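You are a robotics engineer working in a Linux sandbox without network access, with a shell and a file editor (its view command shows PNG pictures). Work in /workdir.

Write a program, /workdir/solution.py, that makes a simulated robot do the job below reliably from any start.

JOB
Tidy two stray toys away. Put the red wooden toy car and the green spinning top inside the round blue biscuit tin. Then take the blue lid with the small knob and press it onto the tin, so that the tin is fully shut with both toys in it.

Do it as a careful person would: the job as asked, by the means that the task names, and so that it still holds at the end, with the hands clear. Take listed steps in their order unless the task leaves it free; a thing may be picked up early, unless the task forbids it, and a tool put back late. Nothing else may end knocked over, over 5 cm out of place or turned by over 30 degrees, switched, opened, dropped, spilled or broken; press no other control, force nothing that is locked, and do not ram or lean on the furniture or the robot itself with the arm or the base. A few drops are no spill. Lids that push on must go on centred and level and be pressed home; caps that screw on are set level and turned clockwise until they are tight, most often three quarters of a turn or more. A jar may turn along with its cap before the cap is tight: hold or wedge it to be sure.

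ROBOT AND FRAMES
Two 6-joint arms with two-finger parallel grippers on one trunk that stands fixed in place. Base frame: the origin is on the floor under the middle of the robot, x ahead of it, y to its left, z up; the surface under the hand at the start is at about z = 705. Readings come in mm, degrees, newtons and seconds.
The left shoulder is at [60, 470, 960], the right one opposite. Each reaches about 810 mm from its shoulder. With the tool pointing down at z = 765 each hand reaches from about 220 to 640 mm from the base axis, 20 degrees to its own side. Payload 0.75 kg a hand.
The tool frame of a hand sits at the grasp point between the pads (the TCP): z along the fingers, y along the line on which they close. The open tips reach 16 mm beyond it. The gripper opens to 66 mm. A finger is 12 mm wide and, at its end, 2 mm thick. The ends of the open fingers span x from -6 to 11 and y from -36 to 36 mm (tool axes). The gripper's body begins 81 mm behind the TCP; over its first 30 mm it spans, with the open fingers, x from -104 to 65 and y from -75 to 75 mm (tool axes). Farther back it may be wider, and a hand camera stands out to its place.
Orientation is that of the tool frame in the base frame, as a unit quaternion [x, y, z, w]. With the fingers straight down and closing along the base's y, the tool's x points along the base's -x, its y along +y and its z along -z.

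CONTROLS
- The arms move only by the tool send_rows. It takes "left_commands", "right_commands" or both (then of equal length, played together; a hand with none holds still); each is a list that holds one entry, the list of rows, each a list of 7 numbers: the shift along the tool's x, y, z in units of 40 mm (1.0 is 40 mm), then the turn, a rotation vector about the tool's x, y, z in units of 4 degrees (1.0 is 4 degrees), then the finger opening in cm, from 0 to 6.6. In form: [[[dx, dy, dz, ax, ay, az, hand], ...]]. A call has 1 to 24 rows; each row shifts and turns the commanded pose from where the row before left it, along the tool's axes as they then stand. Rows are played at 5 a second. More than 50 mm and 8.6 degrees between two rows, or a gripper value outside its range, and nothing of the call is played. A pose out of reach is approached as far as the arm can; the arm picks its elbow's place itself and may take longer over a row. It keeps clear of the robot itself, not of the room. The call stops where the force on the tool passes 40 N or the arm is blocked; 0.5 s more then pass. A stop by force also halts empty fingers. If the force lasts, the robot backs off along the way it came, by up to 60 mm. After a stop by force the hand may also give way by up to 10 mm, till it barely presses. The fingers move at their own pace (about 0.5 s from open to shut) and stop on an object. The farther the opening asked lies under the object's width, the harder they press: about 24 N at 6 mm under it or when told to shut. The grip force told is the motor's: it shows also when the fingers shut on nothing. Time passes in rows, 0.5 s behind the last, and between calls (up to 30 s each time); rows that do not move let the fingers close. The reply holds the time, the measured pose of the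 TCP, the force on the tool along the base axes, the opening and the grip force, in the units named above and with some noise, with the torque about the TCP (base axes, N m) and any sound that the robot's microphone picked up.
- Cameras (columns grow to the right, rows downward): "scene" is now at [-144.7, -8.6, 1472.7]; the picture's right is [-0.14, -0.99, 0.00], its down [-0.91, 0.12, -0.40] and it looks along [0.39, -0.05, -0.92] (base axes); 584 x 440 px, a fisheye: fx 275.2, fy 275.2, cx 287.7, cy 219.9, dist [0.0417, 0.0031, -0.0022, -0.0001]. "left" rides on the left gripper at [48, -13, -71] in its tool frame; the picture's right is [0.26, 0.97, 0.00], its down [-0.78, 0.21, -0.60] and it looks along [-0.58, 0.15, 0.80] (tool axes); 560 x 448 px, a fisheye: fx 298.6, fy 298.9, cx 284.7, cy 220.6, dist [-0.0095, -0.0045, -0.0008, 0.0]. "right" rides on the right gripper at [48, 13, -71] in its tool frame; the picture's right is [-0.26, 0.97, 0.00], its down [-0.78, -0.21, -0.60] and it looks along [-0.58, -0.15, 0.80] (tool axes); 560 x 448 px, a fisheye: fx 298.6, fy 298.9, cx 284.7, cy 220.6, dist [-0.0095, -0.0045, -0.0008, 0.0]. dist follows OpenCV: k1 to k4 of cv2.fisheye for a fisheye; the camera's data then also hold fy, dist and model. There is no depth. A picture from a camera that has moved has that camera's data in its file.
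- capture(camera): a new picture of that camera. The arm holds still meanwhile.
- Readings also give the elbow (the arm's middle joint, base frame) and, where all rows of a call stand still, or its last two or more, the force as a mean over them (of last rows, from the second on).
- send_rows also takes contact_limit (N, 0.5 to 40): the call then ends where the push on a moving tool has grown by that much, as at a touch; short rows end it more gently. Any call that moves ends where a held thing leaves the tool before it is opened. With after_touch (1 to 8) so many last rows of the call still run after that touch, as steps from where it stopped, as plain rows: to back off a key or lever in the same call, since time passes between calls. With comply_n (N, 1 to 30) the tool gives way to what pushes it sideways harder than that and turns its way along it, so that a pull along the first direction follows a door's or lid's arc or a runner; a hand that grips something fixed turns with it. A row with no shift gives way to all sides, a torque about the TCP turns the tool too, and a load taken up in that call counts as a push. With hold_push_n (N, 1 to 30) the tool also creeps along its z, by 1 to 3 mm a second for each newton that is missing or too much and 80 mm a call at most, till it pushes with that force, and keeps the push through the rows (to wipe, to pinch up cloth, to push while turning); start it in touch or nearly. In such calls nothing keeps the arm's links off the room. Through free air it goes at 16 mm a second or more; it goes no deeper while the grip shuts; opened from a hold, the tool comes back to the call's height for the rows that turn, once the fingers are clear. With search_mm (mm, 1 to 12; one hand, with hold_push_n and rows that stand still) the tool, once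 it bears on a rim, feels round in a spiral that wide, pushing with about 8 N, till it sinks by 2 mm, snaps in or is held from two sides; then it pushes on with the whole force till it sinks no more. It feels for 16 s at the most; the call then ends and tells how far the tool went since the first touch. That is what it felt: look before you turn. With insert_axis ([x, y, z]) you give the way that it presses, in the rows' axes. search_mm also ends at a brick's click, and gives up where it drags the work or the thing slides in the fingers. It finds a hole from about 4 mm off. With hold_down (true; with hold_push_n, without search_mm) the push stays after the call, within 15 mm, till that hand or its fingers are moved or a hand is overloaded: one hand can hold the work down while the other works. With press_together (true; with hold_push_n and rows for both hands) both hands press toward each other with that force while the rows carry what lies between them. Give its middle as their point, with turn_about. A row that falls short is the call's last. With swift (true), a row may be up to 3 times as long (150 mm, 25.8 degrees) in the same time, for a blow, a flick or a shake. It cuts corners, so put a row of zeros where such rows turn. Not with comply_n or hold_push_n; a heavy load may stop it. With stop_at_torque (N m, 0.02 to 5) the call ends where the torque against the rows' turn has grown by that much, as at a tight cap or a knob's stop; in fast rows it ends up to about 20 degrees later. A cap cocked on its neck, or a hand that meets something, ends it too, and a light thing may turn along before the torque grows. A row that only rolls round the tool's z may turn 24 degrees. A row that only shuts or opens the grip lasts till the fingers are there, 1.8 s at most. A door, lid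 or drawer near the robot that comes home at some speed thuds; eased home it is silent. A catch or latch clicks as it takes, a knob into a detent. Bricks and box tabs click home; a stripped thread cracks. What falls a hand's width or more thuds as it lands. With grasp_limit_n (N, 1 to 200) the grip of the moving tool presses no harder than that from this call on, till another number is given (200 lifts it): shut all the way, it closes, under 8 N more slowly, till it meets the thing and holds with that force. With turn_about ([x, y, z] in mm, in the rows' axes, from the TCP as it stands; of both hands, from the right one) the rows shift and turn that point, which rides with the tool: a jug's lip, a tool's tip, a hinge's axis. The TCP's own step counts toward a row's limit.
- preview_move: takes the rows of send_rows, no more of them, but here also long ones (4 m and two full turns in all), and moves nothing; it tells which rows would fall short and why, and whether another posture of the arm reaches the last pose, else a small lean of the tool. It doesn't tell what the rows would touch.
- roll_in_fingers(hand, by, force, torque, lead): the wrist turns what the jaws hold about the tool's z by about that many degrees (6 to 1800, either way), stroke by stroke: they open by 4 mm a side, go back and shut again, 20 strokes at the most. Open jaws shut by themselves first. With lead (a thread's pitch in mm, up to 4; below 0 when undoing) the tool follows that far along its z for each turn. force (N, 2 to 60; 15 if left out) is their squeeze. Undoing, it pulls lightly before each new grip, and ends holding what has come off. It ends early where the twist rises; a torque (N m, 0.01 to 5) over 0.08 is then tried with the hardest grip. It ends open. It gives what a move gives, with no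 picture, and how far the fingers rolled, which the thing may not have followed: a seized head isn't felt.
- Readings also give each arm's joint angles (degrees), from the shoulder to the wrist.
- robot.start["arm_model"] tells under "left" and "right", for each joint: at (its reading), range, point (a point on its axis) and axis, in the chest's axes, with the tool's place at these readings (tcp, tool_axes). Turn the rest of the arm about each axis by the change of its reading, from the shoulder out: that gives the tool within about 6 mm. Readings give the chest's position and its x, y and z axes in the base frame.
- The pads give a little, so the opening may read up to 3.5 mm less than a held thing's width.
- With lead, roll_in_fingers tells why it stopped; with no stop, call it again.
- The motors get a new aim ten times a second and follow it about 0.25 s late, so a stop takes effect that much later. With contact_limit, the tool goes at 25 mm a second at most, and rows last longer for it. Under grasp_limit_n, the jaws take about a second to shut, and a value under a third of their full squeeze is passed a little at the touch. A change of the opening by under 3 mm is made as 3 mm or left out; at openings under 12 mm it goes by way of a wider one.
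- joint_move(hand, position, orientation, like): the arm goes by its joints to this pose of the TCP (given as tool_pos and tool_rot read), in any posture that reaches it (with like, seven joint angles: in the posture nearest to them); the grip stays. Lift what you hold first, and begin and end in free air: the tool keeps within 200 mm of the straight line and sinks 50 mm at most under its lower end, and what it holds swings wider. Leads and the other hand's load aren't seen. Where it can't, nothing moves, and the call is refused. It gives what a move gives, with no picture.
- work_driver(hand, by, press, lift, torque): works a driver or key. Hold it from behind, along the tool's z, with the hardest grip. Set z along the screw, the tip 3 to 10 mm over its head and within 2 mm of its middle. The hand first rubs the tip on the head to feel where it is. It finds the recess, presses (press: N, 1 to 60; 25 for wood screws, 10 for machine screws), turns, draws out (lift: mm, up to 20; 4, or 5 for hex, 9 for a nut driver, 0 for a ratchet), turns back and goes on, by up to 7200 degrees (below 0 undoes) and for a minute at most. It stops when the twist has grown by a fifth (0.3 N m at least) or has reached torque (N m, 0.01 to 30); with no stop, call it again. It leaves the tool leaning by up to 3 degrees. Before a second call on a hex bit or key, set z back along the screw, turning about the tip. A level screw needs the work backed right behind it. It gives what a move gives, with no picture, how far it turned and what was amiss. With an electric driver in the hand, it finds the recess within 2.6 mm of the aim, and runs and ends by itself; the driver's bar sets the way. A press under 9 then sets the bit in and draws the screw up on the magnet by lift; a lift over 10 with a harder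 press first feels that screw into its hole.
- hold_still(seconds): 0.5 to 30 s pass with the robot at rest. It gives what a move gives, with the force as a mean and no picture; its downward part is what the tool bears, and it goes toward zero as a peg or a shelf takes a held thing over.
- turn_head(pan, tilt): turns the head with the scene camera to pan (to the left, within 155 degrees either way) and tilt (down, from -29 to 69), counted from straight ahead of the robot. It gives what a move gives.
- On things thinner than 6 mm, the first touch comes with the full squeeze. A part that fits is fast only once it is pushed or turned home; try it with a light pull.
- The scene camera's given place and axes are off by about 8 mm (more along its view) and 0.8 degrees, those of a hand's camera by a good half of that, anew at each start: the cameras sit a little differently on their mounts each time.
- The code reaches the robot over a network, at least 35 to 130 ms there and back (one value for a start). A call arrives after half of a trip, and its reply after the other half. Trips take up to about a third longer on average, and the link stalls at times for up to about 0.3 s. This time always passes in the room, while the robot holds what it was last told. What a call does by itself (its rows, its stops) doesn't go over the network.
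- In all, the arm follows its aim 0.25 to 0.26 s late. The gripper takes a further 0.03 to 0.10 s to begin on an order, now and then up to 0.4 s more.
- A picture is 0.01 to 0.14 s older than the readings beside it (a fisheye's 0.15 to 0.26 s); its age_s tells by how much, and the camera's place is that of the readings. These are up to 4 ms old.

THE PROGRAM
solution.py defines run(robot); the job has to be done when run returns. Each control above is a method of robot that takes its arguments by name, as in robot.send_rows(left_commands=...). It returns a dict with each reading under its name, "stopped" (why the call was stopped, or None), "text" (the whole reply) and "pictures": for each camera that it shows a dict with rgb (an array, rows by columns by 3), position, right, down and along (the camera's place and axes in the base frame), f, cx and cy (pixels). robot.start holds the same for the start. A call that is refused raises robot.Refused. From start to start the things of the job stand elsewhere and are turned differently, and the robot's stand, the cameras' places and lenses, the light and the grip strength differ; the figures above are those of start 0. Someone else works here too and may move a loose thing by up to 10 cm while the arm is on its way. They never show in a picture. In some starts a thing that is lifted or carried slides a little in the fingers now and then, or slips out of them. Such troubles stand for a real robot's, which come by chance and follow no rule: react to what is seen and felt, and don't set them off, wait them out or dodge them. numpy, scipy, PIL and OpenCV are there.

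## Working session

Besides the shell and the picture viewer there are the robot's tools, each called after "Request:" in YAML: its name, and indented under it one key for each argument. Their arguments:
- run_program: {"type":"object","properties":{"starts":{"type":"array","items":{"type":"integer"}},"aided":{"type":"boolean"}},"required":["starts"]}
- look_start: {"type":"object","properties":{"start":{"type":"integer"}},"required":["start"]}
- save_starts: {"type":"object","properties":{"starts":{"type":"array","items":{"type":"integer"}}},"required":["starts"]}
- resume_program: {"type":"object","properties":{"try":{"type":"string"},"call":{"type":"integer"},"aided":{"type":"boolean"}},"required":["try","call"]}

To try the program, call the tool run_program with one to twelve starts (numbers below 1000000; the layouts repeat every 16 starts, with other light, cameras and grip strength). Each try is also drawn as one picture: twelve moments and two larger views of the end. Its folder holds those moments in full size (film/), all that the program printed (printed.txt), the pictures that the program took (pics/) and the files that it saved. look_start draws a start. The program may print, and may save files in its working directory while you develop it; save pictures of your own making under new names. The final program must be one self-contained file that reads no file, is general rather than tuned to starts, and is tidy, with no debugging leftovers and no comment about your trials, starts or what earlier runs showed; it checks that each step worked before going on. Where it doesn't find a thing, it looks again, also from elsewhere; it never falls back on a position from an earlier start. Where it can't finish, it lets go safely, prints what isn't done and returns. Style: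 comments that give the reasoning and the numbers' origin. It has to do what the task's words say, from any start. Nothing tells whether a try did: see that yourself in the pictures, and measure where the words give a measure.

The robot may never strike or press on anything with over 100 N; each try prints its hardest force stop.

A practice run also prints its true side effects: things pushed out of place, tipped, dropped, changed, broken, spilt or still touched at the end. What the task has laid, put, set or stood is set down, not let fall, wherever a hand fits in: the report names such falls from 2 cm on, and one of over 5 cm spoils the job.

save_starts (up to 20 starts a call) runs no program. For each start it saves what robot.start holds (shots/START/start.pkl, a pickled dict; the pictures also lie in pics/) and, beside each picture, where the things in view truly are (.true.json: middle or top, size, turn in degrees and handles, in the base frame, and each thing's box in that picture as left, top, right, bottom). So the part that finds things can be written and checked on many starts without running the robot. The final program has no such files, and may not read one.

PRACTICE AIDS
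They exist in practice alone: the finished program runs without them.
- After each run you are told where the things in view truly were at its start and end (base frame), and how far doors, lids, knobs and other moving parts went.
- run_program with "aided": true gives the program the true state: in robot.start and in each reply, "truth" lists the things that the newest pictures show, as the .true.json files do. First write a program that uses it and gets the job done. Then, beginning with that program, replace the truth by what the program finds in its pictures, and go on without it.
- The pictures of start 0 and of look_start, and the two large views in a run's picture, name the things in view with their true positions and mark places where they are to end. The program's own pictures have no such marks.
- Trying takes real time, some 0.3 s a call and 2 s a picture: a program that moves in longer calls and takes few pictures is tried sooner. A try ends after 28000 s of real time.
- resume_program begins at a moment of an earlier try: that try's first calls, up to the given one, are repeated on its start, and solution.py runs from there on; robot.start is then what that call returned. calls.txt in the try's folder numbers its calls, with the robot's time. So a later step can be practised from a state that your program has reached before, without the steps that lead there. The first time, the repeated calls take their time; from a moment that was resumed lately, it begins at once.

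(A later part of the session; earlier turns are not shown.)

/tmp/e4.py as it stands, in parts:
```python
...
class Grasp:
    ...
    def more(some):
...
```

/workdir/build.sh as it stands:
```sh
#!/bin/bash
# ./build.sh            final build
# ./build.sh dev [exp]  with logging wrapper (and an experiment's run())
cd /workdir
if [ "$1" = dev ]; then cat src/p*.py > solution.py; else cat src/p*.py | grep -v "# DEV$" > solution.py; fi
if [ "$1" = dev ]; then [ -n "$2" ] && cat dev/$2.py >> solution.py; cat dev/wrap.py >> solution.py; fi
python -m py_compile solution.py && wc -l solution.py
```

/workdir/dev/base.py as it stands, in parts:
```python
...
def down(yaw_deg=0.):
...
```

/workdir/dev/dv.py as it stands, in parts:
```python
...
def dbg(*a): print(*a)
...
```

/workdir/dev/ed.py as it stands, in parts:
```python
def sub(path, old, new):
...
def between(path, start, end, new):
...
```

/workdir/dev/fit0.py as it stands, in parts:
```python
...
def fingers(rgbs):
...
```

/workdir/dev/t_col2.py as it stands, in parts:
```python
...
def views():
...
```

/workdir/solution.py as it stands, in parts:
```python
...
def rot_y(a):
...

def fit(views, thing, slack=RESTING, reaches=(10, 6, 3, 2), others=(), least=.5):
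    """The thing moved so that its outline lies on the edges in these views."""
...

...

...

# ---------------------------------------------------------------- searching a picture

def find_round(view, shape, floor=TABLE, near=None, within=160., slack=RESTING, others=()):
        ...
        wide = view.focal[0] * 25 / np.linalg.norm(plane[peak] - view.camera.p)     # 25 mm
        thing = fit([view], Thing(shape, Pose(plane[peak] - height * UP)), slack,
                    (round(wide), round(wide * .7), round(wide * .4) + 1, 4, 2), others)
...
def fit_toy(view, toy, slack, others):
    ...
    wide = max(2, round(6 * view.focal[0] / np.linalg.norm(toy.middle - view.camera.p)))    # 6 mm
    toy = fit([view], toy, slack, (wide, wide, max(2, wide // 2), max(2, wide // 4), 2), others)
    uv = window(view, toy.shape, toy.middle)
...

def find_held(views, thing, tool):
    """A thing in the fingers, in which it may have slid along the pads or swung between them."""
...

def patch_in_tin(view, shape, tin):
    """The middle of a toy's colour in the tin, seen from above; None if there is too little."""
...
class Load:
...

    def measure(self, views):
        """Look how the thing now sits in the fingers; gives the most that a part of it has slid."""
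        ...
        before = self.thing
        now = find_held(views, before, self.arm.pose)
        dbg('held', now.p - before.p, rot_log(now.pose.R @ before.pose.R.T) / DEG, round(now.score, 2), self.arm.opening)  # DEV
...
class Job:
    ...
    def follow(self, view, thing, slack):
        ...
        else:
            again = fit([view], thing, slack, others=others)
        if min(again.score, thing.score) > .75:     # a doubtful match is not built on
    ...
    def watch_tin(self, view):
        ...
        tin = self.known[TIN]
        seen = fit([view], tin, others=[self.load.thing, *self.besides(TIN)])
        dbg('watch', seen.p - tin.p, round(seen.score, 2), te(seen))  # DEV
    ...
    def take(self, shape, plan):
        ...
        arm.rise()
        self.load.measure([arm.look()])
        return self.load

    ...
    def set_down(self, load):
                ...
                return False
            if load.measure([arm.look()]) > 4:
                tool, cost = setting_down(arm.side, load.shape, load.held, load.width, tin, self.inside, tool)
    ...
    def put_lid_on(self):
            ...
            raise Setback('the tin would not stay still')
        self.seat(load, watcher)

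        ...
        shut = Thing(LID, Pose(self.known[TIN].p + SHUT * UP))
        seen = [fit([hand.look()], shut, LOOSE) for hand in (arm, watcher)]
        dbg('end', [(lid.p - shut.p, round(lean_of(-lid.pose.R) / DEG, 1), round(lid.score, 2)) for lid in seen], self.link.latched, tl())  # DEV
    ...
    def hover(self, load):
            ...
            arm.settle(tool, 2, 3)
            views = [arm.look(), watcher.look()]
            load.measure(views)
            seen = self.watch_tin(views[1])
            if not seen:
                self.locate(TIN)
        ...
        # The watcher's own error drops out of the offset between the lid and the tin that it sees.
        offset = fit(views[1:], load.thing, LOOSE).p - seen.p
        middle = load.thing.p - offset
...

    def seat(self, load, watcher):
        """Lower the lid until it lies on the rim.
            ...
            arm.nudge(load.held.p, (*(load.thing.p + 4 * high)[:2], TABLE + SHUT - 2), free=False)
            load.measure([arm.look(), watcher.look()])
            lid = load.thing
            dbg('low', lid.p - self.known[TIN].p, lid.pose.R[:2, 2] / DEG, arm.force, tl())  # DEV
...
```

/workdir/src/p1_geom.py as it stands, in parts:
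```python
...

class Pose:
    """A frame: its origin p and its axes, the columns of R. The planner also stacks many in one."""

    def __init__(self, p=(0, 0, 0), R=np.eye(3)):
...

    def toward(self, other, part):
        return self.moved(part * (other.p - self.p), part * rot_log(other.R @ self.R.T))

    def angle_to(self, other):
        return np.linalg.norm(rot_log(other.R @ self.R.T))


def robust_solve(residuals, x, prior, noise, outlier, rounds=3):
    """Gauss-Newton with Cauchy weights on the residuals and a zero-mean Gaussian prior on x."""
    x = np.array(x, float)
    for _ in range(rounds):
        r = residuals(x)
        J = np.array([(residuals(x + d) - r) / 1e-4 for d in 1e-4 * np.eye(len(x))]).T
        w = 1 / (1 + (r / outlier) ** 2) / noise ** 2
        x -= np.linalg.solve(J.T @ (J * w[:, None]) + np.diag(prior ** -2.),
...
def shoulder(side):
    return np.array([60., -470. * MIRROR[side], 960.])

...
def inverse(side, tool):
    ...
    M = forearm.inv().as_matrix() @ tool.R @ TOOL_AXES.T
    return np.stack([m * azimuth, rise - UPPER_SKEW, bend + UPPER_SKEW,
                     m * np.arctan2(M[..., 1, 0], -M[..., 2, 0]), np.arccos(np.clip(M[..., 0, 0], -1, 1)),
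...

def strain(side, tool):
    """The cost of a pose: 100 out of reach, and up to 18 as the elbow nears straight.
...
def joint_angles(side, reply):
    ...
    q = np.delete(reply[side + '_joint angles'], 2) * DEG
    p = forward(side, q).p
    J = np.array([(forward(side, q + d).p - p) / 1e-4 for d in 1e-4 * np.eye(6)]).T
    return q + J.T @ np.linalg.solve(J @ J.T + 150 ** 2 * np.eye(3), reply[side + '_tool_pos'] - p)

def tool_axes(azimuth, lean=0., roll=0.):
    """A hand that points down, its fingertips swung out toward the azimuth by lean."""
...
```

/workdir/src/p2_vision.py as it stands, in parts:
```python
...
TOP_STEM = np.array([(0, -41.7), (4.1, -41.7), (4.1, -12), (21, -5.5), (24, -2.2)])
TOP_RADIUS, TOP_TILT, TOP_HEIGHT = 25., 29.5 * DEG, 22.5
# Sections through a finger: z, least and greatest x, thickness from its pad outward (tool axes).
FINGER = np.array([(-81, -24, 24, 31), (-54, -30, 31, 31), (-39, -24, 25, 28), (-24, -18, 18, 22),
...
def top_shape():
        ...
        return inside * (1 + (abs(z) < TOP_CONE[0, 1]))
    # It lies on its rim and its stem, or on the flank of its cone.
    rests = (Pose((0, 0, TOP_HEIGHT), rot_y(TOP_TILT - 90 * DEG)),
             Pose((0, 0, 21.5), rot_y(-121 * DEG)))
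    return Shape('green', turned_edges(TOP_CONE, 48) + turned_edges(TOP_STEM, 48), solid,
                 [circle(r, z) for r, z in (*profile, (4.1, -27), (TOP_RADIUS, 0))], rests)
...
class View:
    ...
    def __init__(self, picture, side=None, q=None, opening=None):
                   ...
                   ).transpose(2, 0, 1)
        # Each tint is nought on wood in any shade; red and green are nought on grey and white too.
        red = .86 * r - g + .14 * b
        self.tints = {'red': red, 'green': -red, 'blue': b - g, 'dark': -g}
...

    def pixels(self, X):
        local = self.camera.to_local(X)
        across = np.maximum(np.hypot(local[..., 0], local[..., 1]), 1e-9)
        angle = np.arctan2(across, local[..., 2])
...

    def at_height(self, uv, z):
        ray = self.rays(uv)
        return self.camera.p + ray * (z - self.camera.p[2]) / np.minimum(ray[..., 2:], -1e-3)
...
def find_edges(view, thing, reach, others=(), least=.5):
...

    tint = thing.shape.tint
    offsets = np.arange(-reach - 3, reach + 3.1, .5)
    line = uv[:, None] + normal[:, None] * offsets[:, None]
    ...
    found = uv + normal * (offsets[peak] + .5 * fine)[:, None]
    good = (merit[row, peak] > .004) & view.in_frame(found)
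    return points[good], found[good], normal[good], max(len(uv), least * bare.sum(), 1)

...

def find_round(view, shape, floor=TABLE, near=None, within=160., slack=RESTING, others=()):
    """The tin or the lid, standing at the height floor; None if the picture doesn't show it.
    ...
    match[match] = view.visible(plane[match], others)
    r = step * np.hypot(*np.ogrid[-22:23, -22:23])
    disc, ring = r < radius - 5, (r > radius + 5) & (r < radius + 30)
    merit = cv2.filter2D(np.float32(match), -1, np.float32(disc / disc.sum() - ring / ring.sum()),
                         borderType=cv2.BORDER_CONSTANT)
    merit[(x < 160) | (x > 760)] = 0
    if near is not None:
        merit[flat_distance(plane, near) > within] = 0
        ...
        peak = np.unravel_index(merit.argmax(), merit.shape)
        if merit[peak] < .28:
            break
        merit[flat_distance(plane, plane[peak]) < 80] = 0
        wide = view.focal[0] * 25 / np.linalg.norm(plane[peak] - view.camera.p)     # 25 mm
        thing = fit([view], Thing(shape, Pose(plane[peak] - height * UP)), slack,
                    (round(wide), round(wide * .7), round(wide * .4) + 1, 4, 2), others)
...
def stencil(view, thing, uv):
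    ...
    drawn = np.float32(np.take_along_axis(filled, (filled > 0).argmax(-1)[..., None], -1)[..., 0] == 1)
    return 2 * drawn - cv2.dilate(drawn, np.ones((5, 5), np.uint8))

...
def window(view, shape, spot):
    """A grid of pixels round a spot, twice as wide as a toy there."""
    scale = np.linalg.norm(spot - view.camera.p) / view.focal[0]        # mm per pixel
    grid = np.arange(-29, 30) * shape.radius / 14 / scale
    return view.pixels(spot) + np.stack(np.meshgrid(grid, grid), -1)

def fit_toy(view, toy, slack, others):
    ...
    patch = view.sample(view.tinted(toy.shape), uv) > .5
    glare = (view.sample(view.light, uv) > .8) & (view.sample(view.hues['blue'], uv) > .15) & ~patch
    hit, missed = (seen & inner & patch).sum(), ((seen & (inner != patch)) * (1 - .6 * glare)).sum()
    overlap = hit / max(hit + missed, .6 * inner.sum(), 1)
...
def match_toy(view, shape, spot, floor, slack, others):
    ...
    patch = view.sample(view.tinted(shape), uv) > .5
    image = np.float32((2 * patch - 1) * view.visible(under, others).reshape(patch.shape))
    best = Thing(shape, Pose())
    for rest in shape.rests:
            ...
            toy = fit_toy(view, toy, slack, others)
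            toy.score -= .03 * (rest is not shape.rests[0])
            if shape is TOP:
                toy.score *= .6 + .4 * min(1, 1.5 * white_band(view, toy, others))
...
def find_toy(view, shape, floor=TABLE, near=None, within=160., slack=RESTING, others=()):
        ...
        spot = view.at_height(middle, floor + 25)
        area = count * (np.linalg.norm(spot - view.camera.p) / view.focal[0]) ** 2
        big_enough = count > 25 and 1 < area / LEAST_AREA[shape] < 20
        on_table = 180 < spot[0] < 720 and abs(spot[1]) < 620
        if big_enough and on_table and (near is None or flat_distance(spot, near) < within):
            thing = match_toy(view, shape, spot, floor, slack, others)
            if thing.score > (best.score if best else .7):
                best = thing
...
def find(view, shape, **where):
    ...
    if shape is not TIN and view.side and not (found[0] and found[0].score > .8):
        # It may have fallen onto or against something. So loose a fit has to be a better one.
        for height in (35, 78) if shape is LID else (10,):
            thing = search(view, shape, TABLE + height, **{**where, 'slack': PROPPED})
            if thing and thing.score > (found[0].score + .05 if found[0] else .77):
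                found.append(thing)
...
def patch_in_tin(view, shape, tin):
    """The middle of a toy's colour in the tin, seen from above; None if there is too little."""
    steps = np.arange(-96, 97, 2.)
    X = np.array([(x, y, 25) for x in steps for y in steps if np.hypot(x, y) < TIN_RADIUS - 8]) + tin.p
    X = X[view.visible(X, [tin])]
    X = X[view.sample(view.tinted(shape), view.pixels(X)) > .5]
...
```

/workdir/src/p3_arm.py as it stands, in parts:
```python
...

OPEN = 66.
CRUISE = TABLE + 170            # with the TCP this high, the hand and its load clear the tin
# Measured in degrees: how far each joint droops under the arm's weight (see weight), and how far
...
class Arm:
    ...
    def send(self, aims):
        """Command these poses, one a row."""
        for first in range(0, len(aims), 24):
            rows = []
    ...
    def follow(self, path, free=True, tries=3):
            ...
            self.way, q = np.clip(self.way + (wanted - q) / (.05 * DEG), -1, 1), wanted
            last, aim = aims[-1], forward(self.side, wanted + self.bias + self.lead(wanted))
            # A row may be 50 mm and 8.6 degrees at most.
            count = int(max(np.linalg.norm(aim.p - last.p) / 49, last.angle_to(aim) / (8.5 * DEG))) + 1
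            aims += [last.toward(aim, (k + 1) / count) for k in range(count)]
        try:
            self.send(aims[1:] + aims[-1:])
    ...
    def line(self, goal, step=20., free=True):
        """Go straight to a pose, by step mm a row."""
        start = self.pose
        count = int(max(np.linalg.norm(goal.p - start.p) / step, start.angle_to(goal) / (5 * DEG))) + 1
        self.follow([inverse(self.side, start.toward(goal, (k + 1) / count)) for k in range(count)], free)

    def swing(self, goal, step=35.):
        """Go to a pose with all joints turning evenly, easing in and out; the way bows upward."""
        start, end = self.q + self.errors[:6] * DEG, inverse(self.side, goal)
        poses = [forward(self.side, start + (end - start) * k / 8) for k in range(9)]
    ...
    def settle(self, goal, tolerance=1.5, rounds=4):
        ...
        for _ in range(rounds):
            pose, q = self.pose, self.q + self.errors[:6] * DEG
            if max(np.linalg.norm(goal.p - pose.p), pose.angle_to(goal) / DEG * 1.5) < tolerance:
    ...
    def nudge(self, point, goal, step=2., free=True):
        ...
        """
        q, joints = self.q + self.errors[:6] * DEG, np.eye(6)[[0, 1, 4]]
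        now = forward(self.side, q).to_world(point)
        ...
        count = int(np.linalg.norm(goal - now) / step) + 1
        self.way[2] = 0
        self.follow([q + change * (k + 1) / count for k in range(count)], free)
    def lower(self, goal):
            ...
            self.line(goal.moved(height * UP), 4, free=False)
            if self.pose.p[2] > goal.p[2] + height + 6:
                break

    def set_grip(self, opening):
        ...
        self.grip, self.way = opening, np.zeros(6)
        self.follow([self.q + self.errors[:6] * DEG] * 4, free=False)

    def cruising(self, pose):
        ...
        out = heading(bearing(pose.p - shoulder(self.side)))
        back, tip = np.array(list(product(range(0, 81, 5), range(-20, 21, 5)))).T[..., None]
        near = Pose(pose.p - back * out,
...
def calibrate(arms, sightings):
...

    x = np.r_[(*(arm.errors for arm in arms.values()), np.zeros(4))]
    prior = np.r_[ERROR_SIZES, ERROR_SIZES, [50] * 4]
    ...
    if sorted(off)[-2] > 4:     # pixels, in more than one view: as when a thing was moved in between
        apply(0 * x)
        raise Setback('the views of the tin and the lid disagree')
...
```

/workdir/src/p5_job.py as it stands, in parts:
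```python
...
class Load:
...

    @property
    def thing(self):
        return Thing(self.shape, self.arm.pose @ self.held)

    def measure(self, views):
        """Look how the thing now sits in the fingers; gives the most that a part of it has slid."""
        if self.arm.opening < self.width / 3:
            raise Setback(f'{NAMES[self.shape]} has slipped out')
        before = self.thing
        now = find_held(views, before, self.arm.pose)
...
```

```bash
cd /workdir && cp -r src /tmp/src_before_tidy && cp -r src dev/src_021 && python3 - <<'E'
import sys; sys.path.insert(0,'dev')
from ed import *
sub(5,'''    def measure(self, views):''','''    def measure(self):''')
sub(5,'''find_held(views, before, self.arm.pose)''','''find_held(self.arm.look(), before)''')
sub(5,'''        self.load.measure([arm.look()])
''','''        self.load.measure()
''')
sub(5,'''load.measure([arm.look()]) > 4''','''load.measure() > 4''')
sub(5,'''            views = [arm.look(), watcher.look()]
            load.measure(views)
            seen = self.watch_tin(views[1])
''','''            load.measure()
            view = watcher.look()
            seen = self.watch_tin(view)
''')
sub(5,'''fit(views[1:], load.thing, LOOSE).p''','''fit(view, load.thing, LOOSE).p''')
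sub(5,'''            load.measure([arm.look(), watcher.look()])
''','''            load.measure()
''')
sub(5,'''def seat(self, load, watcher):''','''def seat(self, load):''')
sub(5,'''self.seat(load, watcher)''','''self.seat(load)''')
sub(5,'''fit([view], thing, slack, others=others)''','''fit(view, thing, slack, others=others)''')
sub(5,'''fit([view], tin, others=''','''fit(view, tin, others=''')
sub(5,'''fit([hand.look()], shut, LOOSE)''','''fit(hand.look(), shut, LOOSE)''')
between(2,'def fit(views, thing','# ---------------------------------------------------------------- searching a picture','''def fit(view, thing, slack=RESTING, reaches=(10, 6, 3, 2), others=(), least=.5):
    """The thing moved so that its outline lies on the view's edges, sought ever closer to it."""
    def placed(x):
        turn = x[3:] * DEG
        if thing.shape is not CAR:      # a round thing's spin would pass for shrinking: no spin
            turn = turn_between(thing.pose.R[:, 2], rot_exp(turn) @ thing.pose.R[:, 2])
        return Thing(thing.shape, thing.pose.moved(x[:3], turn))

    def residuals(x):
        return misses(view, placed(x).pose, edges)

    x = np.zeros(6)
    for reach in reaches:
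        edges = find_edges(view, placed(x), reach, others, least)
        x = robust_solve(residuals, x, slack, 1., reach / 4, 2)
    score = (abs(residuals(x)) < 1.5).sum() / edges[3]
    return Thing(thing.shape, thing.pose.moved(x[:3], x[3:] * DEG), score)


''')
sub(2,'fit([view], Thing(shape, Pose(plane','fit(view, Thing(shape, Pose(plane')
sub(2,'toy = fit([view], toy,','toy = fit(view, toy,')
between(2,'def find_held(','def patch_in_tin','''def find_held(view, thing):
    """A thing in the fingers, in which it may have slid along the pads or swung between them."""
    tool, best = view.fingers.pose, Thing(thing.shape, thing.pose)
    slips = product((0, 10, 20), (0, -15, 15, -35, 35))         # mm and degrees
    for slide, swing in sorted(slips, key=lambda slip: slip[0] + abs(slip[1])):
        guess = tool @ Pose((0, 0, slide), rot_y(swing * DEG)) @ tool.inverse() @ thing.pose
        found = fit(view, Thing(thing.shape, guess), LOOSE, (24, 16, 10, 6, 3, 2), least=.25)
        best = max(best, found, key=lambda t: t.score)
        if best.score > .6:
            break
    return best


''')
E
grep -n "fit(\[" src/*.py; ./build.sh; awk 'length>100{print FILENAME":"FNR": "length}' solution.py | wc -l;  cat src/p*.py | grep -v "# DEV$" | awk 'length>100{print length": "$0}'; python3 -m pyflakes solution.py; python3 -m pycodestyle --version
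```

```text
1606 solution.py
36
106:                      m * np.arctan2(M[..., 1, 0], -M[..., 2, 0]), np.arccos(np.clip(M[..., 0, 0], -1, 1)),
101: CAR_PROFILE = np.array([(-61.3, 9), (61.3, 9), (61.3, 26.5), (30.8, 35), (14.2, 59.5), (-30.2, 59.5),
103:     skin = [circle(TIN_RADIUS - 1, TIN_HEIGHT + 1), *(circle(TIN_RADIUS - 1, z, 12) for z in (15, 50))]
103:         """The car's red hue is 0.5 to 0.8, the top's green one 0.2 to 0.5; blue paint has some too."""
102:     depth = np.linalg.norm(thing.middle - view.camera.p) + np.linspace(-1, 1, 48) * thing.shape.radius
103:     drawn = np.float32(np.take_along_axis(filled, (filled > 0).argmax(-1)[..., None], -1)[..., 0] == 1)
101:     """As fit, but scored mostly by how it covers the patch of its colour: gloss hides many edges."""
104:         guesses = [Thing(shape, Pose(floor * UP, rot_z(yaw * DEG)) @ rest) for yaw in range(0, 360, 30)]
103:             merit = cv2.filter2D(image, -1, kernel / abs(kernel).sum(), borderType=cv2.BORDER_CONSTANT)
103:     X = np.array([(x, y, 25) for x in steps for y in steps if np.hypot(x, y) < TIN_RADIUS - 8]) + tin.p
101:                 rows.append(np.r_[step.p / 40, rot_log(step.R) / (4 * DEG), self.grip / 10].tolist())
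103:             count = int(max(np.linalg.norm(aim.p - last.p) / 49, last.angle_to(aim) / (8.5 * DEG))) + 1
109:             self.bias = np.clip(inverse(self.side, self.aim) - self.q - self.lead(self.q), -3 * DEG, 3 * DEG)
103:         count = int(max(np.linalg.norm(goal.p - start.p) / step, start.angle_to(goal) / (5 * DEG))) + 1
106:         self.follow([inverse(self.side, start.toward(goal, (k + 1) / count)) for k in range(count)], free)
105:         J = np.array([(forward(self.side, q + 1e-4 * d).to_world(point) - now) / 1e-4 for d in joints]).T
105:         return np.concatenate([misses(v, things[t.shape].pose, e) for (v, t), e in zip(sightings, edges)]
101:     off = [np.median(abs(misses(v, things[t.shape].pose, e))) for (v, t), e in zip(sightings, first)]
101:     if sorted(off)[-2] > 4:     # pixels, in more than one view: as when a thing was moved in between
101:     """The hand's heights over a floor. A tip's light touch does no harm, so tips count 6 mm more."""
107:     """Add the slow part of the cost, more(tools), to the poses that may come within margin of the best."""
102:     if toy.shape is CAR:        # between its wheels: by its flanks or, on its side, by roof and floor
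102:                                                    range(-165, 166, 15)) if o[1] or not o[0]]).T * DEG
104:     R = Rotation.from_euler('ZYX', np.c_[azimuth + off, np.pi / 2 - lean, roll]).as_matrix() @ TOOL_AXES
108:         askew = np.min([abs(np.arcsin(up[:, 2]) - np.arcsin(rest.R[2, 2])) for rest in shape.rests], axis=0)
103:             cv2.fillConvexPoly(plan, cv2.convexHull(np.int32((thing.skin - tin.p)[:, 1::-1] + 160)), 0)
105:     turn, spot, gap = np.array([(*index, gap) for index in np.argwhere(cost < 40) for gap in (0, 6, 12)],
108:         if grasp.cost < least - 3 and len(like) < 6 and all(grasp.tool.angle_to(t) > 9 * DEG for t in like):
102:             cost = grasp.cost + setting_down(grasp.side, toy.shape, grasp.tool.inverse(), grasp.width,
103:     """The grasp on the knob with which one arm best reaches the lid and the tin; None if none does."""
102:         arm = self.use(OTHER[self.load.arm.side] if self.load else 'left' if spot[1] > 0 else 'right')
105:         for spot in sorted(SWEEP, key=lambda spot: flat_distance(spot, last.p if last else (400, 0, 0))):
107:             toy = find_toy(self.views[-1], shape, TIN_FLOOR, tin.p, TIN_RADIUS, others=self.besides(shape))
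105:                     thing = find_round(view, shape, near=self.known[shape].p, slack=ROUGH, others=others)
105:             if load.arm.opening < load.width / 3:       # it has fallen: the search begins below the hand
110:                 tool, cost = setting_down(arm.side, load.shape, load.held, load.width, tin, self.inside, tool)
python3.13: No module named pyflakes
python3.13: No module named pycodestyle
```

```bash
cd /workdir && OMP_NUM_THREADS=1 python3 dev/t_plan.py 0 1 2 3 4 5 6 7 8 9 10 11 12 13 14 15 | sed 's/ [0-9]*s / /; s/ [0-9]*s$//' > /tmp/plan_before.txt; cp -r src /tmp/src_mid; python3 - <<'E'
import sys; sys.path.insert(0,'dev')
from ed import *
# ---------------- p1
sub(1,'''class Pose:
    """A frame: its origin p and its axes, the columns of R. The planner also stacks many in one."""
''','''def combinations(*choices):
    """Every way to take one value from each of the choices, as one array for each."""
    return np.array(list(product(*choices))).T


def jacobian(function, x, directions):
    """How the function changes as x moves along each of the directions, a column for each."""
    here = function(x)
    return np.array([(function(x + 1e-4 * d) - here) / 1e-4 for d in directions]).T


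class Pose:
    """A frame: its origin p and its axes, the columns of R. The planner also stacks many in one."""
''')
between(1,'    def toward(self, other, part):','def robust_solve','''    def angle_to(self, other):
        return np.linalg.norm(rot_log(other.R @ self.R.T))

    def way_to(self, other, step, turn_step):
        """Poses on the straight way to another, less than a step and a turn_step apart."""
        shift, turn = other.p - self.p, rot_log(other.R @ self.R.T)
        count = int(max(np.linalg.norm(shift) / step, np.linalg.norm(turn) / turn_step)) + 1
        return [self.moved(part * shift, part * turn) for part in np.arange(1, count + 1) / count]


''')
sub(1,'''        r = residuals(x)
        J = np.array([(residuals(x + d) - r) / 1e-4 for d in 1e-4 * np.eye(len(x))]).T
''','''        r, J = residuals(x), jacobian(residuals, x, np.eye(len(x)))
''')
sub(1,'''    return np.array([60., -470. * MIRROR[side], 960.])''','''    return np.array([60., -470. * MIRROR[side], 960.])      # from the task''')
between(1,'''    return np.stack([m * azimuth, rise - UPPER_SKEW''','def strain','''    wrist_angles = (m * np.arctan2(M[..., 1, 0], -M[..., 2, 0]),
                    np.arccos(np.clip(M[..., 0, 0], -1, 1)),
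                    m * np.arctan2(M[..., 0, 1], M[..., 0, 2]))
    return np.stack([m * azimuth, rise - UPPER_SKEW, bend + UPPER_SKEW, *wrist_angles], -1)


''')
between(1,'''    p = forward(side, q).p
    J =''','def tool_axes','''    miss = reply[side + '_tool_pos'] - forward(side, q).p
    J = jacobian(lambda angles: forward(side, angles).p, q, np.eye(6))
    # The damping of 150 mm a radian is about the ratio of the two readings' errors.
    return q + J.T @ np.linalg.solve(J @ J.T + 150 ** 2 * np.eye(3), miss)


''')
# ---------------- p2
sub(2,'''CAR_PROFILE = np.array([(-61.3, 9), (61.3, 9), (61.3, 26.5), (30.8, 35), (14.2, 59.5), (-30.2, 59.5),
                        (-48.8, 36), (-61.3, 30)])''','''CAR_PROFILE = np.array([(-61.3, 9), (61.3, 9), (61.3, 26.5), (30.8, 35), (14.2, 59.5),
                        (-30.2, 59.5), (-48.8, 36), (-61.3, 30)])''')
sub(2,'''TOP_RADIUS, TOP_TILT, TOP_HEIGHT = 25., 29.5 * DEG, 22.5
''','''TOP_RADIUS = 25.
''')
sub(2,'''    # It lies on its rim and its stem, or on the flank of its cone.
    rests = (Pose((0, 0, TOP_HEIGHT), rot_y(TOP_TILT - 90 * DEG)),
             Pose((0, 0, 21.5), rot_y(-121 * DEG)))
''','''    # It lies on its rim and its stem, or on the flank of its cone; both follow from its outline.
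    rests = (Pose((0, 0, 22.5), rot_y(-60.5 * DEG)), Pose((0, 0, 21.5), rot_y(-121 * DEG)))
''')
sub(2,'''    skin = [circle(TIN_RADIUS - 1, TIN_HEIGHT + 1), *(circle(TIN_RADIUS - 1, z, 12) for z in (15, 50))]
''','''    skin = [circle(TIN_RADIUS - 1, z, step) for z, step in ((TIN_HEIGHT + 1, 6), (15, 12), (50, 12))]
'''.replace("((TIN_HEIGHT + 1, 6), (15, 12), (50, 12))]","((TIN_HEIGHT + 1, 6), (15, 12), (50, 12))]").replace("circle(TIN_RADIUS - 1, z, step) for z, step in","circle(TIN_RADIUS - 1, *ring) for ring in"))
sub(2,'''        # Each tint is nought on wood in any shade; red and green are nought on grey and white too.
''','''        # Each tint is nought on wood in any shade; the weights make red and green nought on grey
        # and white too. A hue is a tint for its brightness, and so the same in light and shade.
''')
sub(2,'''        """The car's red hue is 0.5 to 0.8, the top's green one 0.2 to 0.5; blue paint has some too."""
        least = .35 if toy is CAR else .15
''','''        """The pixels of a toy's colour."""
        # The car's red hue is 0.5 to 0.8 and the top's green one 0.2 to 0.5. Blue paint has some
        # green too, but a blue hue of 1 or more.
        least = .35 if toy is CAR else .15
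''')
sub(2,'''    def pixels(self, X):
''','''    def pixels(self, X):
        """Where points show in the picture, by OpenCV's fisheye model."""
''')
sub(2,'''    def at_height(self, uv, z):
''','''    def pixel_size(self, X):
        """The mm that a pixel spans at the point X."""
        return np.linalg.norm(X - self.camera.p) / self.focal[0]

    def at_height(self, uv, z):
''')
sub(2,'''    tint = thing.shape.tint
    offsets =''','''    # An edge is a steep drop of the tint, with the thing's hue inside it and much less outside.
    tint = thing.shape.tint
    offsets =''')
sub(2,'''    good = (merit[row, peak] > .004) & view.in_frame(found)
''','''    good = (merit[row, peak] > .004) & view.in_frame(found)     # more than the grain gives
''')
sub(2,'''# ---------------------------------------------------------------- searching a picture
''','''# ---------------------------------------------------------------- searching a picture
# In clear view a thing scores over 0.8, and half hidden about 0.5. A block or a ring of a toy's
# colour scores up to 0.7 as that toy, since there the covered patch counts too.

FOUND, SURE = .7, .75
''')
sub(2,'''    r = step * np.hypot(*np.ogrid[-22:23, -22:23])
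    disc, ring = r < radius - 5, (r > radius + 5) & (r < radius + 30)
    merit = cv2.filter2D(np.float32(match), -1, np.float32(disc / disc.sum() - ring / ring.sum()),
                         borderType=cv2.BORDER_CONSTANT)
    merit[(x < 160) | (x > 760)] = 0
''','''    r = step * np.hypot(*np.ogrid[-22:23, -22:23])
    disc, ring = r < radius - 5, (r > radius + 5) & (r < radius + 30)
    merit = correlate(match, disc / disc.sum() - ring / ring.sum())
    merit[(x < 160) | (x > 760)] = 0        # off the table, or beyond the arms' reach
''')
sub(2,'''def find_round(view''','''def correlate(image, kernel):
    return cv2.filter2D(np.float32(image), -1, np.float32(kernel), borderType=cv2.BORDER_CONSTANT)


def find_round(view''')
sub(2,'''        if merit[peak] < .28:
''','''        if merit[peak] < .28:       # hardly a quarter of such a disc
''')
sub(2,'''        wide = view.focal[0] * 25 / np.linalg.norm(plane[peak] - view.camera.p)     # 25 mm
''','''        wide = 25 / view.pixel_size(plane[peak])
''')
between(2,'''    depth = np.linalg.norm(thing.middle - view.camera.p) + np''','''    return 2 * drawn''','''    distance = np.linalg.norm(thing.middle - view.camera.p)
    depth = distance + np.linspace(-1, 1, 48) * thing.shape.radius
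    filled = thing.solid(view.camera.p + view.rays(uv)[..., None, :] * depth[:, None])
    nearest = (filled > 0).argmax(-1)[..., None]
    drawn = np.float32(np.take_along_axis(filled, nearest, -1)[..., 0] == 1)
''')
sub(2,'''    scale = np.linalg.norm(spot - view.camera.p) / view.focal[0]        # mm per pixel
    grid = np.arange(-29, 30) * shape.radius / 14 / scale
''','''    grid = np.arange(-29, 30) * shape.radius / 14 / view.pixel_size(spot)
''')
sub(2,'''    """As fit, but scored mostly by how it covers the patch of its colour: gloss hides many edges."""
    wide = max(2, round(6 * view.focal[0] / np.linalg.norm(toy.middle - view.camera.p)))    # 6 mm
''','''    """As fit, but scored mostly by how it covers the patch of its colour: gloss hides edges."""
    wide = max(2, round(6 / view.pixel_size(toy.middle)))
''')
sub(2,'''    glare = (view.sample(view.light, uv) > .8) & (view.sample(view.hues['blue'], uv) > .15) & ~patch
''','''    # Glare is bright and greyer than the wood; it may well lie on the toy, so it counts less.
    glare = (view.sample(view.light, uv) > .8) & (view.sample(view.hues['blue'], uv) > .15) & ~patch
''')
sub(2,'''    image = np.float32((2 * patch - 1) * view.visible(under, others).reshape(patch.shape))
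''','''    image = (2 * patch - 1) * view.visible(under, others).reshape(patch.shape)
''')
sub(2,'''        guesses = [Thing(shape, Pose(floor * UP, rot_z(yaw * DEG)) @ rest) for yaw in range(0, 360, 30)]
''','''        guesses = [Thing(shape, Pose(floor * UP, rot_z(yaw * DEG)) @ rest)
                   for yaw in range(0, 360, 30)]
''')
sub(2,'''cv2.filter2D(image, -1, kernel / abs(kernel).sum(), borderType=cv2.BORDER_CONSTANT)''','''correlate(image, kernel / abs(kernel).sum())''')
sub(2,'''            toy.score -= .03 * (rest is not shape.rests[0])
''','''            toy.score -= .03 * (rest is not shape.rests[0])     # the usual way wins a tie
''')
sub(2,'''        area = count * (np.linalg.norm(spot - view.camera.p) / view.focal[0]) ** 2
        big_enough = count > 25 and 1 < area / LEAST_AREA[shape] < 20
        on_table = 180 < spot[0] < 720 and abs(spot[1]) < 620
        if big_enough and on_table and''','''        area = count * view.pixel_size(spot) ** 2
        toy_sized = count > 25 and 1 < area / LEAST_AREA[shape] < 20
        on_table = 180 < spot[0] < 720 and abs(spot[1]) < 620
        if toy_sized and on_table and''')
sub(2,'''(best.score if best else .7):''','''(best.score if best else FOUND):''')
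sub(2,'''        # It may have fallen onto or against something. So loose a fit has to be a better one.
''','''        # It may have fallen onto something: a toy onto a ring, the lid against the tin or onto it.
        # So loose a fit has to be a better one.
''')
sub(2,'''(found[0].score + .05 if found[0] else .77)''','''(found[0].score + .05 if found[0] else SURE + .02)''')
sub(2,'''    steps = np.arange(-96, 97, 2.)
    X = np.array([(x, y, 25) for x in steps for y in steps if np.hypot(x, y) < TIN_RADIUS - 8]) + tin.p
''','''    steps = np.arange(-96, 97, 2.)      # 4 mm^2 to a point
    X = tin.p + combinations(steps, steps, [25]).T
    X = X[flat_distance(X, tin.p) < TIN_RADIUS - 8]     # the wall mirrors the toys
''')
# ---------------- p3
sub(3,'''OPEN = 66.
''','''OPEN = 66.                      # the gripper's full opening
''')
sub(3,'''    @property
    def pose(self):
        return forward(self.side, self.q + self.errors[:6] * DEG)
''','''    @property
    def joints(self):
        """The true joint angles; q are those that it reads."""
        return self.q + self.errors[:6] * DEG

    @property
    def pose(self):
        return forward(self.side, self.joints)
''')
sub(3,'''        """Command these poses, one a row."""
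''','''        """Command these poses, one a row, in the units and the 24 rows a call of send_rows."""
''')
sub(3,'''                rows.append(np.r_[step.p / 40, rot_log(step.R) / (4 * DEG), self.grip / 10].tolist())
''','''                row = np.r_[step.p / 40, rot_log(step.R) / (4 * DEG), self.grip / 10]
                rows.append(row.tolist())
''')
sub(3,'''            last, aim = aims[-1], forward(self.side, wanted + self.bias + self.lead(wanted))
            # A row may be 50 mm and 8.6 degrees at most.
            count = int(max(np.linalg.norm(aim.p - last.p) / 49, last.angle_to(aim) / (8.5 * DEG))) + 1
            aims += [last.toward(aim, (k + 1) / count) for k in range(count)]
''','''            aim = forward(self.side, wanted + self.bias + self.lead(wanted))
            aims += aims[-1].way_to(aim, 49, 8.5 * DEG)     # a row may be 50 mm and 8.6 degrees
''')
sub(3,'''            self.bias = np.clip(inverse(self.side, self.aim) - self.q - self.lead(self.q), -3 * DEG, 3 * DEG)
''','''            miss = inverse(self.side, self.aim) - self.q
            self.bias = np.clip(miss - self.lead(self.q), -3 * DEG, 3 * DEG)
''')
between(3,'''        start = self.pose
        count =''','''    def swing''','''        way = self.pose.way_to(goal, step, 5 * DEG)
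        self.follow([inverse(self.side, pose) for pose in way], free)

''')
sub(3,'start, end = self.q + self.errors[:6] * DEG, inverse','start, end = self.joints, inverse')
sub(3,'pose, q = self.pose, self.q + self.errors[:6] * DEG','pose, q = self.pose, self.joints')
between(3,'''        q, joints = self.q + self.errors[:6] * DEG, np.eye''','''        self.way[2] = 0''','''        q, used, miss = self.joints, np.eye(6)[[0, 1, 4]], goal - self.pose.to_world(point)
        J = jacobian(lambda angles: forward(self.side, angles).to_world(point), q, used)
        change = np.linalg.solve(J, miss) @ used
        count = int(np.linalg.norm(miss) / step) + 1
''')
sub(3,'''            if self.pose.p[2] > goal.p[2] + height + 6:
''','''            if self.pose.p[2] > goal.p[2] + height + 6:     # in free air it lags by 3 mm at most
''')
sub(3,'[self.q + self.errors[:6] * DEG] * 4','[self.joints] * 4')
sub(3,'np.array(list(product(range(0, 81, 5), range(-20, 21, 5)))).T[..., None]','combinations(range(0, 81, 5), range(-20, 21, 5))[..., None]')
sub(3,'''        return np.concatenate([misses(v, things[t.shape].pose, e) for (v, t), e in zip(sightings, edges)]
                              + [misses(v, v.fingers.pose, e) for v, e in zip(views, finger_edges)])
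''','''        rounds = [misses(v, things[t.shape].pose, e) for (v, t), e in zip(sightings, edges)]
        fingers = [misses(v, v.fingers.pose, e) for v, e in zip(views, finger_edges)]
        return np.concatenate(rounds + fingers)
''')
sub(3,'''    x = np.r_[(*(arm.errors''','''    # The edges that each view showed by itself are kept until the views agree within 5 pixels.
    x = np.r_[(*(arm.errors''')
between(3,'''    off = [np.median(abs(misses''','''        apply(0 * x)''','''    off = sorted(np.median(abs(misses(v, things[t.shape].pose, e)))
                 for (v, t), e in zip(sightings, first))
    dbg('calibration', np.round(off[:-4:-1], 2).tolist())  # DEV
    # Good views agree to about a pixel. Several that don't mean that a thing was moved meanwhile.
    if off[-2] > 4:
''')
E
cat > src/p4_plan.py <<'E'


# ---------------------------------------------------------------- choosing where to take and put
# Many poses are tried and the cheapest is taken. Their costs share one scale: 100 rules a pose
# out, and 1 is about as bad as a lean of 10 degrees or as 2 mm less room than is wanted.

TIN_FLOOR = TABLE + 4
# Boxes round the hand behind its fingers (tool axes, from the task and from pictures): the rail,
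# the camera, the bracket and the wrist.
HAND = np.array([[(-32, -75, -115), (28, 75, -75)], [(25, -28, -85), (65, 28, -58)],
                 [(-106, -25, -130), (-30, 25, -81)], [(-35, -35, -240), (35, 35, -100)]], float)
HAND_CORNERS = np.array([corner for box in HAND for corner in product(*box.T)])
PAD_MIDDLE = 2.5        # the pads' middle line lies this far along the tool's x
RUN_UP = 45.            # the last look at a thing is taken this far before the grasp
SHUT = 72.              # the height of the lid's skirt over the table when it lies on the tin's rim
KNOB_GRIP = 33.5        # the TCP's height over the skirt: the fingertips end 4 mm over the lid
PLAY = 8.               # the fingers open by this much to let go: there is little room in the tin


def hand_room(tools, opening, points):
    """For each of a stack of tool poses, the least distance between the hand and some points."""
    X = np.float32((points - tools.p[:, None]) @ tools.R).transpose(2, 0, 1)
    x, y, z = X[0], abs(X[1]) - opening / 2, X[2]
    low, high, thick = (np.interp(z, FINGER[:, 0], FINGER[:, k]) for k in (1, 2, 3))
    parts = [(X, box[0], box[1]) for box in HAND]
    parts.append(((x, y, z), (low, 0, FINGER[0, 0]), (high, thick, FINGER[-1, 0])))
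    squares = [sum((v - np.clip(v, a, b)) ** 2 for v, a, b in zip(*part)) for part in parts]
    return np.sqrt(np.min(squares, axis=(0, 2), initial=1e4))


def finger_corners(tools, opening):
    """The outer corners of the fingers' sections, for a stack of tool poses."""
    corners = np.array([(x, sign * (opening / 2 + thick), z) for z, *sides, thick in FINGER
                        for x in sides for sign in (1, -1)])
    return tools.p[:, None] + corners @ tools.R.transpose(0, 2, 1)


def floor_room(tools, opening, floor):
    """The hand's heights over a floor. A finger's light touch does no harm: it counts 6 mm more."""
    body = tools.p[:, 2] + (tools.R[:, 2] @ HAND_CORNERS.T).min(1)
    return np.minimum(finger_corners(tools, opening)[..., 2].min(1) + 6, body) - floor


def wall_room(tools, opening, tin):
    """How far the fingers stay from the tin's wall, on the side of it on which the TCP is."""
    X = finger_corners(tools, opening)
    side = np.sign(flat_distance(tools.p, tin.p) - TIN_RADIUS)[:, None]
    room = side * (flat_distance(X, tin.p) - TIN_RADIUS + 1) - 1        # the wall is 2 mm thick
    return np.where(X[..., 2] < TABLE + TIN_HEIGHT, room, 100).min(1)


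def crowding(room, wanted=11.):
    """The cost of having little room. Aims and models together are good to about 4 mm."""
    return .3 * np.maximum(0, wanted - room) ** 2 + 100 * (room < 3)


def lean_of(R):
    """How far a frame's z is from pointing straight down."""
    return np.arccos(np.clip(-R[..., 2, 2], -1, 1))


def add_slow_cost(tools, costs, slow, margin=0.):
    """Add slow(tools) to the costs of just those poses that may end within margin of the best."""
    total, order = np.full(len(costs), np.inf), np.argsort(costs)
    for first in range(0, len(order), 200):
        some = order[first:first + 200]
        if costs[some[0]] > min(total.min() + margin, 100):
            break
        total[some] = costs[some] + slow(Pose(tools.p[some], tools.R[some]))
    return total


def clutter(views, middle, known):
    """Points on the other toys round a spot: where no view shows anything but strong colour."""
    steps = np.arange(-120, 121, 4.)
    X = combinations(middle[0] + steps, middle[1] + steps, [TABLE + 10]).T
    taken, free = np.zeros((2, len(X)), bool)
    for view in views:
        uv, seen = view.pixels(X), view.visible(X - 8 * UP, known) & view.visible(X, known)
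        red, blue = view.sample(view.hues['red'], uv), view.sample(view.hues['blue'], uv)
        coloured = (abs(red) > .25) | (blue > .7) | (blue < -.5)    # red or green, blue, yellow
        taken, free = taken | (seen & coloured), free | (seen & ~coloured)
    # Patches under 12 mm across are scribbles on the table.
    solid = cv2.morphologyEx(np.uint8(taken & ~free).reshape(len(steps), -1), cv2.MORPH_OPEN,
                             np.ones((3, 3), np.uint8))
    return X[solid.ravel() > 0][::2] + 10 * UP


def opening_for(width):
    """10 mm on either side: more would only need more room."""
    return min(OPEN, width + 20)


class Grasp:
    """A way to take a thing: the arm, the tool's pose in the thing's frame and the width held."""

    def __init__(self, side, tool, width, cost):
        self.side, self.tool, self.width, self.cost = side, tool, width, cost

    def is_like(self, other, degrees):
        return self.side == other.side and self.tool.angle_to(other.tool) < degrees * DEG


def pinches(toy):
    """Where the toy can be pinched: middle, directions, width and costs (toy's frame)."""
    if toy.shape is CAR:    # between its wheels: by its flanks or, on its side, by roof and floor
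        if abs(toy.pose.R[2, 1]) < .7:
            return (-3, 0, 36), np.array([[0., 1, 0]]), 2 * CAR_HALF_WIDTH, np.zeros(1)
        return (-5, 0, 34), np.array([[0., 0, 1]]), np.ptp(CAR_PROFILE[:, 1]), np.zeros(1)
    # The top is taken across its band, as squarely as the arm can.
    level = bearing(toy.pose.R.T @ np.cross(toy.pose.R[:, 2], UP))
    round_it, skew = combinations(range(-36, 37, 6), range(-18, 19, 6))
    lines = Rotation.from_euler('ZY', np.c_[level + round_it * DEG, skew * DEG]).as_matrix()[..., 0]
    return (0, 0, 0), lines, 2 * TOP_RADIUS, .04 * skew ** 2


def grasps(toy, side, tin, loose):
    """The ways for one arm to take a toy. loose are points on things that would give way.

    The hand is turned either way round, swung about the line of the pinch, and may stop short.
    """
    wheels = toy.skin[abs(toy.shape.skin[:, 1]) == WHEEL_OUTSIDE]
    middle, lines, width, costs = pinches(toy)
    opening, loose = opening_for(width), loose[flat_distance(loose, toy.p) < 190]
    k, sign, swing, short = combinations(range(len(lines)), (1, -1), range(-56, 57, 4),
                                         (0, 4, 8, 11))
    y = lines[k] @ toy.pose.R.T * sign[:, None]
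    z = Rotation.from_rotvec(y * swing[:, None] * DEG).apply(unit(y * y[:, 2:] - UP))
    R = np.stack([np.cross(y, z), y, z], -1)
    tools = Pose(toy.pose.to_world(middle) - PAD_MIDDLE * R[..., 0] - short[:, None] * z, R)
    cost = (costs[k] + 6 * lean_of(R) + 6 * abs(y[:, 2]) + .05 * short ** 2
            + crowding(floor_room(tools, opening, TABLE) - 1, 10)
            + np.maximum(strain(side, tools), strain(side, Pose(tools.p - RUN_UP * z, R))))

    def slow(some):
        before = Pose(some.p - RUN_UP * some.R[..., 2], some.R)
        room = np.min([wall_room(some, opening, tin), hand_room(some, opening, tin.skin),
                       hand_room(before, opening, tin.skin)], axis=0)
        # Wheels and loose things may be brushed, so 3 mm more room is counted for them.
        return (crowding(room) + crowding(hand_room(some, width, wheels) + 3, 8)
                + crowding(hand_room(some, opening, loose) + 3, 10))
    cost = add_slow_cost(tools, cost + 100 * (wall_room(tools, opening, tin) < 3), slow, 8)
    return [Grasp(side, toy.pose.inverse() @ Pose(tools.p[i], R[i]), width, cost[i])
            for i in np.flatnonzero(cost < min(cost.min() + 12, 100))]


def turns_over_tin(side, tin):
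    """Ways to turn a hand that goes into the tin: rolled anyhow, leaning by up to 35 degrees."""
    choices = combinations(range(-40, 41, 20), range(0, 36, 5), range(-165, 166, 15)) * DEG
    aside, lean, roll = choices[:, (choices[1] > 0) | (choices[0] == 0)]
    angles = np.c_[bearing(tin.p - shoulder(side)) + aside, np.pi / 2 - lean, roll]
    return Rotation.from_euler('ZYX', angles).as_matrix() @ TOOL_AXES


def askew(shape, R):
    """How far a toy would tip over when let go, for a stack of ways in which it may be turned."""
    up = R[:, 2]        # in the toy's axes
    if shape is TOP:    # it may lie with any part of its rim down
        return np.min([abs(np.arcsin(up[:, 2]) - np.arcsin(rest.R[2, 2])) for rest in shape.rests],
                      axis=0)
    return np.arccos(np.clip(np.max([up @ rest.R[2] for rest in shape.rests], axis=0), -1, 1))


def floor_spots(shape, R, tin, inside):
    """Spots for a toy's middle, from that of the tin, and their costs, for each way it's turned."""
    if shape is CAR and not inside:
        # It goes to one side, so that the top has room on the other. At 34 mm from the middle its
        # corners still are 15 mm from the wall.
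        along, beside = unit(R[:, None, :2, 0]), np.array([[0, 1], [-1, 0]])
        aside, ahead = combinations((-34, -28, -22, 22, 28, 34), (-8, 0, 8))[..., None]
        spots, cost = aside * along @ beside + ahead * along, .3 * (34 - abs(aside.T))
    else:
        spots = np.vstack([circle(r, 0, 14)[:, :2] for r in (20, 32, 44, 56)])
        spots, cost = np.broadcast_to(spots, (len(R), *spots.shape)), 0
    skin = (shape.skin[::2] - shape.middle) @ R.transpose(0, 2, 1)
    outline = spots[:, :, None] + skin[:, None, :, :2]
    cost = cost + crowding(TIN_RADIUS - 2 - np.linalg.norm(outline, axis=-1).max(-1))
    if inside:
        plan = np.ones((320, 320), np.uint8)        # the tin from above, a mm a pixel
        for thing in inside:
            hull = cv2.convexHull(np.int32((thing.skin - tin.p)[:, 1::-1] + 160))
            cv2.fillConvexPoly(plan, hull, 0)
        free = cv2.distanceTransform(plan, cv2.DIST_L2, 5)
        cost = cost + crowding(free[tuple(np.int32(outline + 160).T)].min(0).T, 9)
    return spots, cost


def setting_down(side, shape, held, width, tin, inside, like=None):
    """The best pose of the tool for letting a toy go in the tin, and its cost.

    held is the toy's pose in the hand, and inside are the things that lie in the tin already.
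    With like, an earlier choice, the tool is turned as it is there and stays close to it.
    """
    R = like.R[None] if like else turns_over_tin(side, tin)
    # The car should come down on its wheels; the top merely rolls to rest.
    most, dislike = (18 * DEG, 25) if shape is CAR else (45 * DEG, 6)
    R = R[askew(shape, R @ held.R) < most]
    if not len(R):
        return None, np.inf
    spots, cost = floor_spots(shape, R @ held.R, tin, inside)
    cost = cost + (6 * lean_of(R) + dislike * askew(shape, R @ held.R))[:, None]
    if cost.min() >= 40:
        return None, np.inf

    # The toy is let go up to 12 mm over the floor, but only where the hand lacks room.
    turn, spot, gap = np.array([(*index, gap) for index in np.argwhere(cost < 40)
                                for gap in (0, 6, 12)]).T
    lowest = ((R @ held.R)[:, 2] @ (shape.skin - shape.middle).T).min(1)
    middle = np.c_[tin.p[:2] + spots[turn, spot], TIN_FLOOR + gap - lowest[turn]]
    tools, opening = Pose(middle - R[turn] @ held.to_world(shape.middle), R[turn]), width + PLAY
    cost = (cost[turn, spot] + .8 * gap + crowding(floor_room(tools, opening, TIN_FLOOR), 8)
            + crowding(wall_room(tools, opening, tin))
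            + np.maximum(strain(side, tools), strain(side, Pose(tools.p + 100 * UP, tools.R))))
    if like:
        cost += .3 * flat_distance(tools.p, like.p) + 100 * (flat_distance(tools.p, like.p) > 20)
    # The hand comes straight down, so all that lies under the other toy counts as taken too.
    others = np.vstack([np.zeros((0, 3)), *(thing.skin for thing in inside)])
    fixed = np.vstack([tin.skin[tin.skin[:, 2] > TABLE + TIN_HEIGHT], others[::2],
                       others[1::3] * (1, 1, 0) + (TABLE + 20) * UP])
    cost = add_slow_cost(tools, cost, lambda some: crowding(hand_room(some, opening, fixed)))
    best = cost.argmin()
    return Pose(tools.p[best], tools.R[best]), cost[best]


def toy_grasp(toy, tin, inside, loose, failed):
    """The grasp that is best for taking the toy and for setting it down; None if there is none.

    Grasps like those that have failed count as worse, so that a second try is another one.
    Setting down is slow to plan, so only six clearly different grasps of each arm are followed up.
    """
    found = [grasp for side in MIRROR for grasp in grasps(toy, side, tin, loose)]
    for grasp, other in product(found, failed):
        grasp.cost += 4 * grasp.is_like(other, 20)
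    best, least, tried = None, 100., {side: [] for side in MIRROR}
    for grasp in sorted(found, key=lambda g: g.cost):
        done = tried[grasp.side]
        if grasp.cost < least - 3 and len(done) < 6 and not any(grasp.is_like(g, 9) for g in done):
            done.append(grasp)
            held = grasp.tool.inverse()
            _, cost = setting_down(grasp.side, toy.shape, held, grasp.width, tin, inside)
            if grasp.cost + cost < least:
                best, least = grasp, grasp.cost + cost
    return best


def lid_grasp(lid, tin):
    """The grasp on the knob with which an arm best reaches lid and tin; None if neither does."""
    found = []
    for side, lean in product(MIRROR, np.arange(0, 41, 5) * DEG):
        # A lean lowers a corner of the fingertips by 4 mm a radian.
        tool = Pose((KNOB_GRIP + 4 * lean) * UP, tool_axes(bearing(lid.p - shoulder(side)), lean))
        tool = Pose(lid.p, rot_exp(turn_between(UP, lid.pose.R[:, 2]))) @ tool
        held = tool.inverse() @ lid.pose
        poses = (tool, *(lid_over(side, held, tin, height) for height in (SHUT, SHUT + 50)))
        cost = 12 * lean + max(strain(side, pose) for pose in poses)
        found.append(Grasp(side, held.inverse(), KNOB_WIDTH, cost))
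    return min((grasp for grasp in found if grasp.cost < 100), key=lambda g: g.cost, default=None)


def lid_over(side, held, tin, height):
    """The tool's pose that holds the lid level over the tin, its skirt at this height."""
    R = tool_axes(bearing(tin.p - shoulder(side)))
    R = rot_exp(turn_between(R @ held.R[:, 2], UP)) @ R
    return Pose((*tin.p[:2], TABLE + height) - R @ held.p, R)
E
OMP_NUM_THREADS=1 python3 dev/t_plan.py 0 1 2 3 4 5 6 7 8 9 10 11 12 13 14 15 | sed 's/ [0-9]*s / /; s/ [0-9]*s$//' > /tmp/plan_after.txt; diff /tmp/plan_before.txt /tmp/plan_after.txt && echo same; wc -l /tmp/plan_after.txt; grep -n "TOP_TILT\|TOP_HEIGHT\|toward(" src/*.py dev/*.py | head
```

```text
same
16 /tmp/plan_after.txt
dev/dims3.py:10:    dv.TOP_CONE=np.array([(g[0],g[1]),(g[2],7),(g[3],15),(g[4],23),(0,g[5])]); dv.TOP_STEM=np.array([(0,g[6]),(g[7],g[6]),(g[7],g[8]),(g[9],-5),(g[10],-g[1])]); dv.TOP_TILT=g[11]*DEG; dv.TOP_HEIGHT=g[12]; return top_shape()
```

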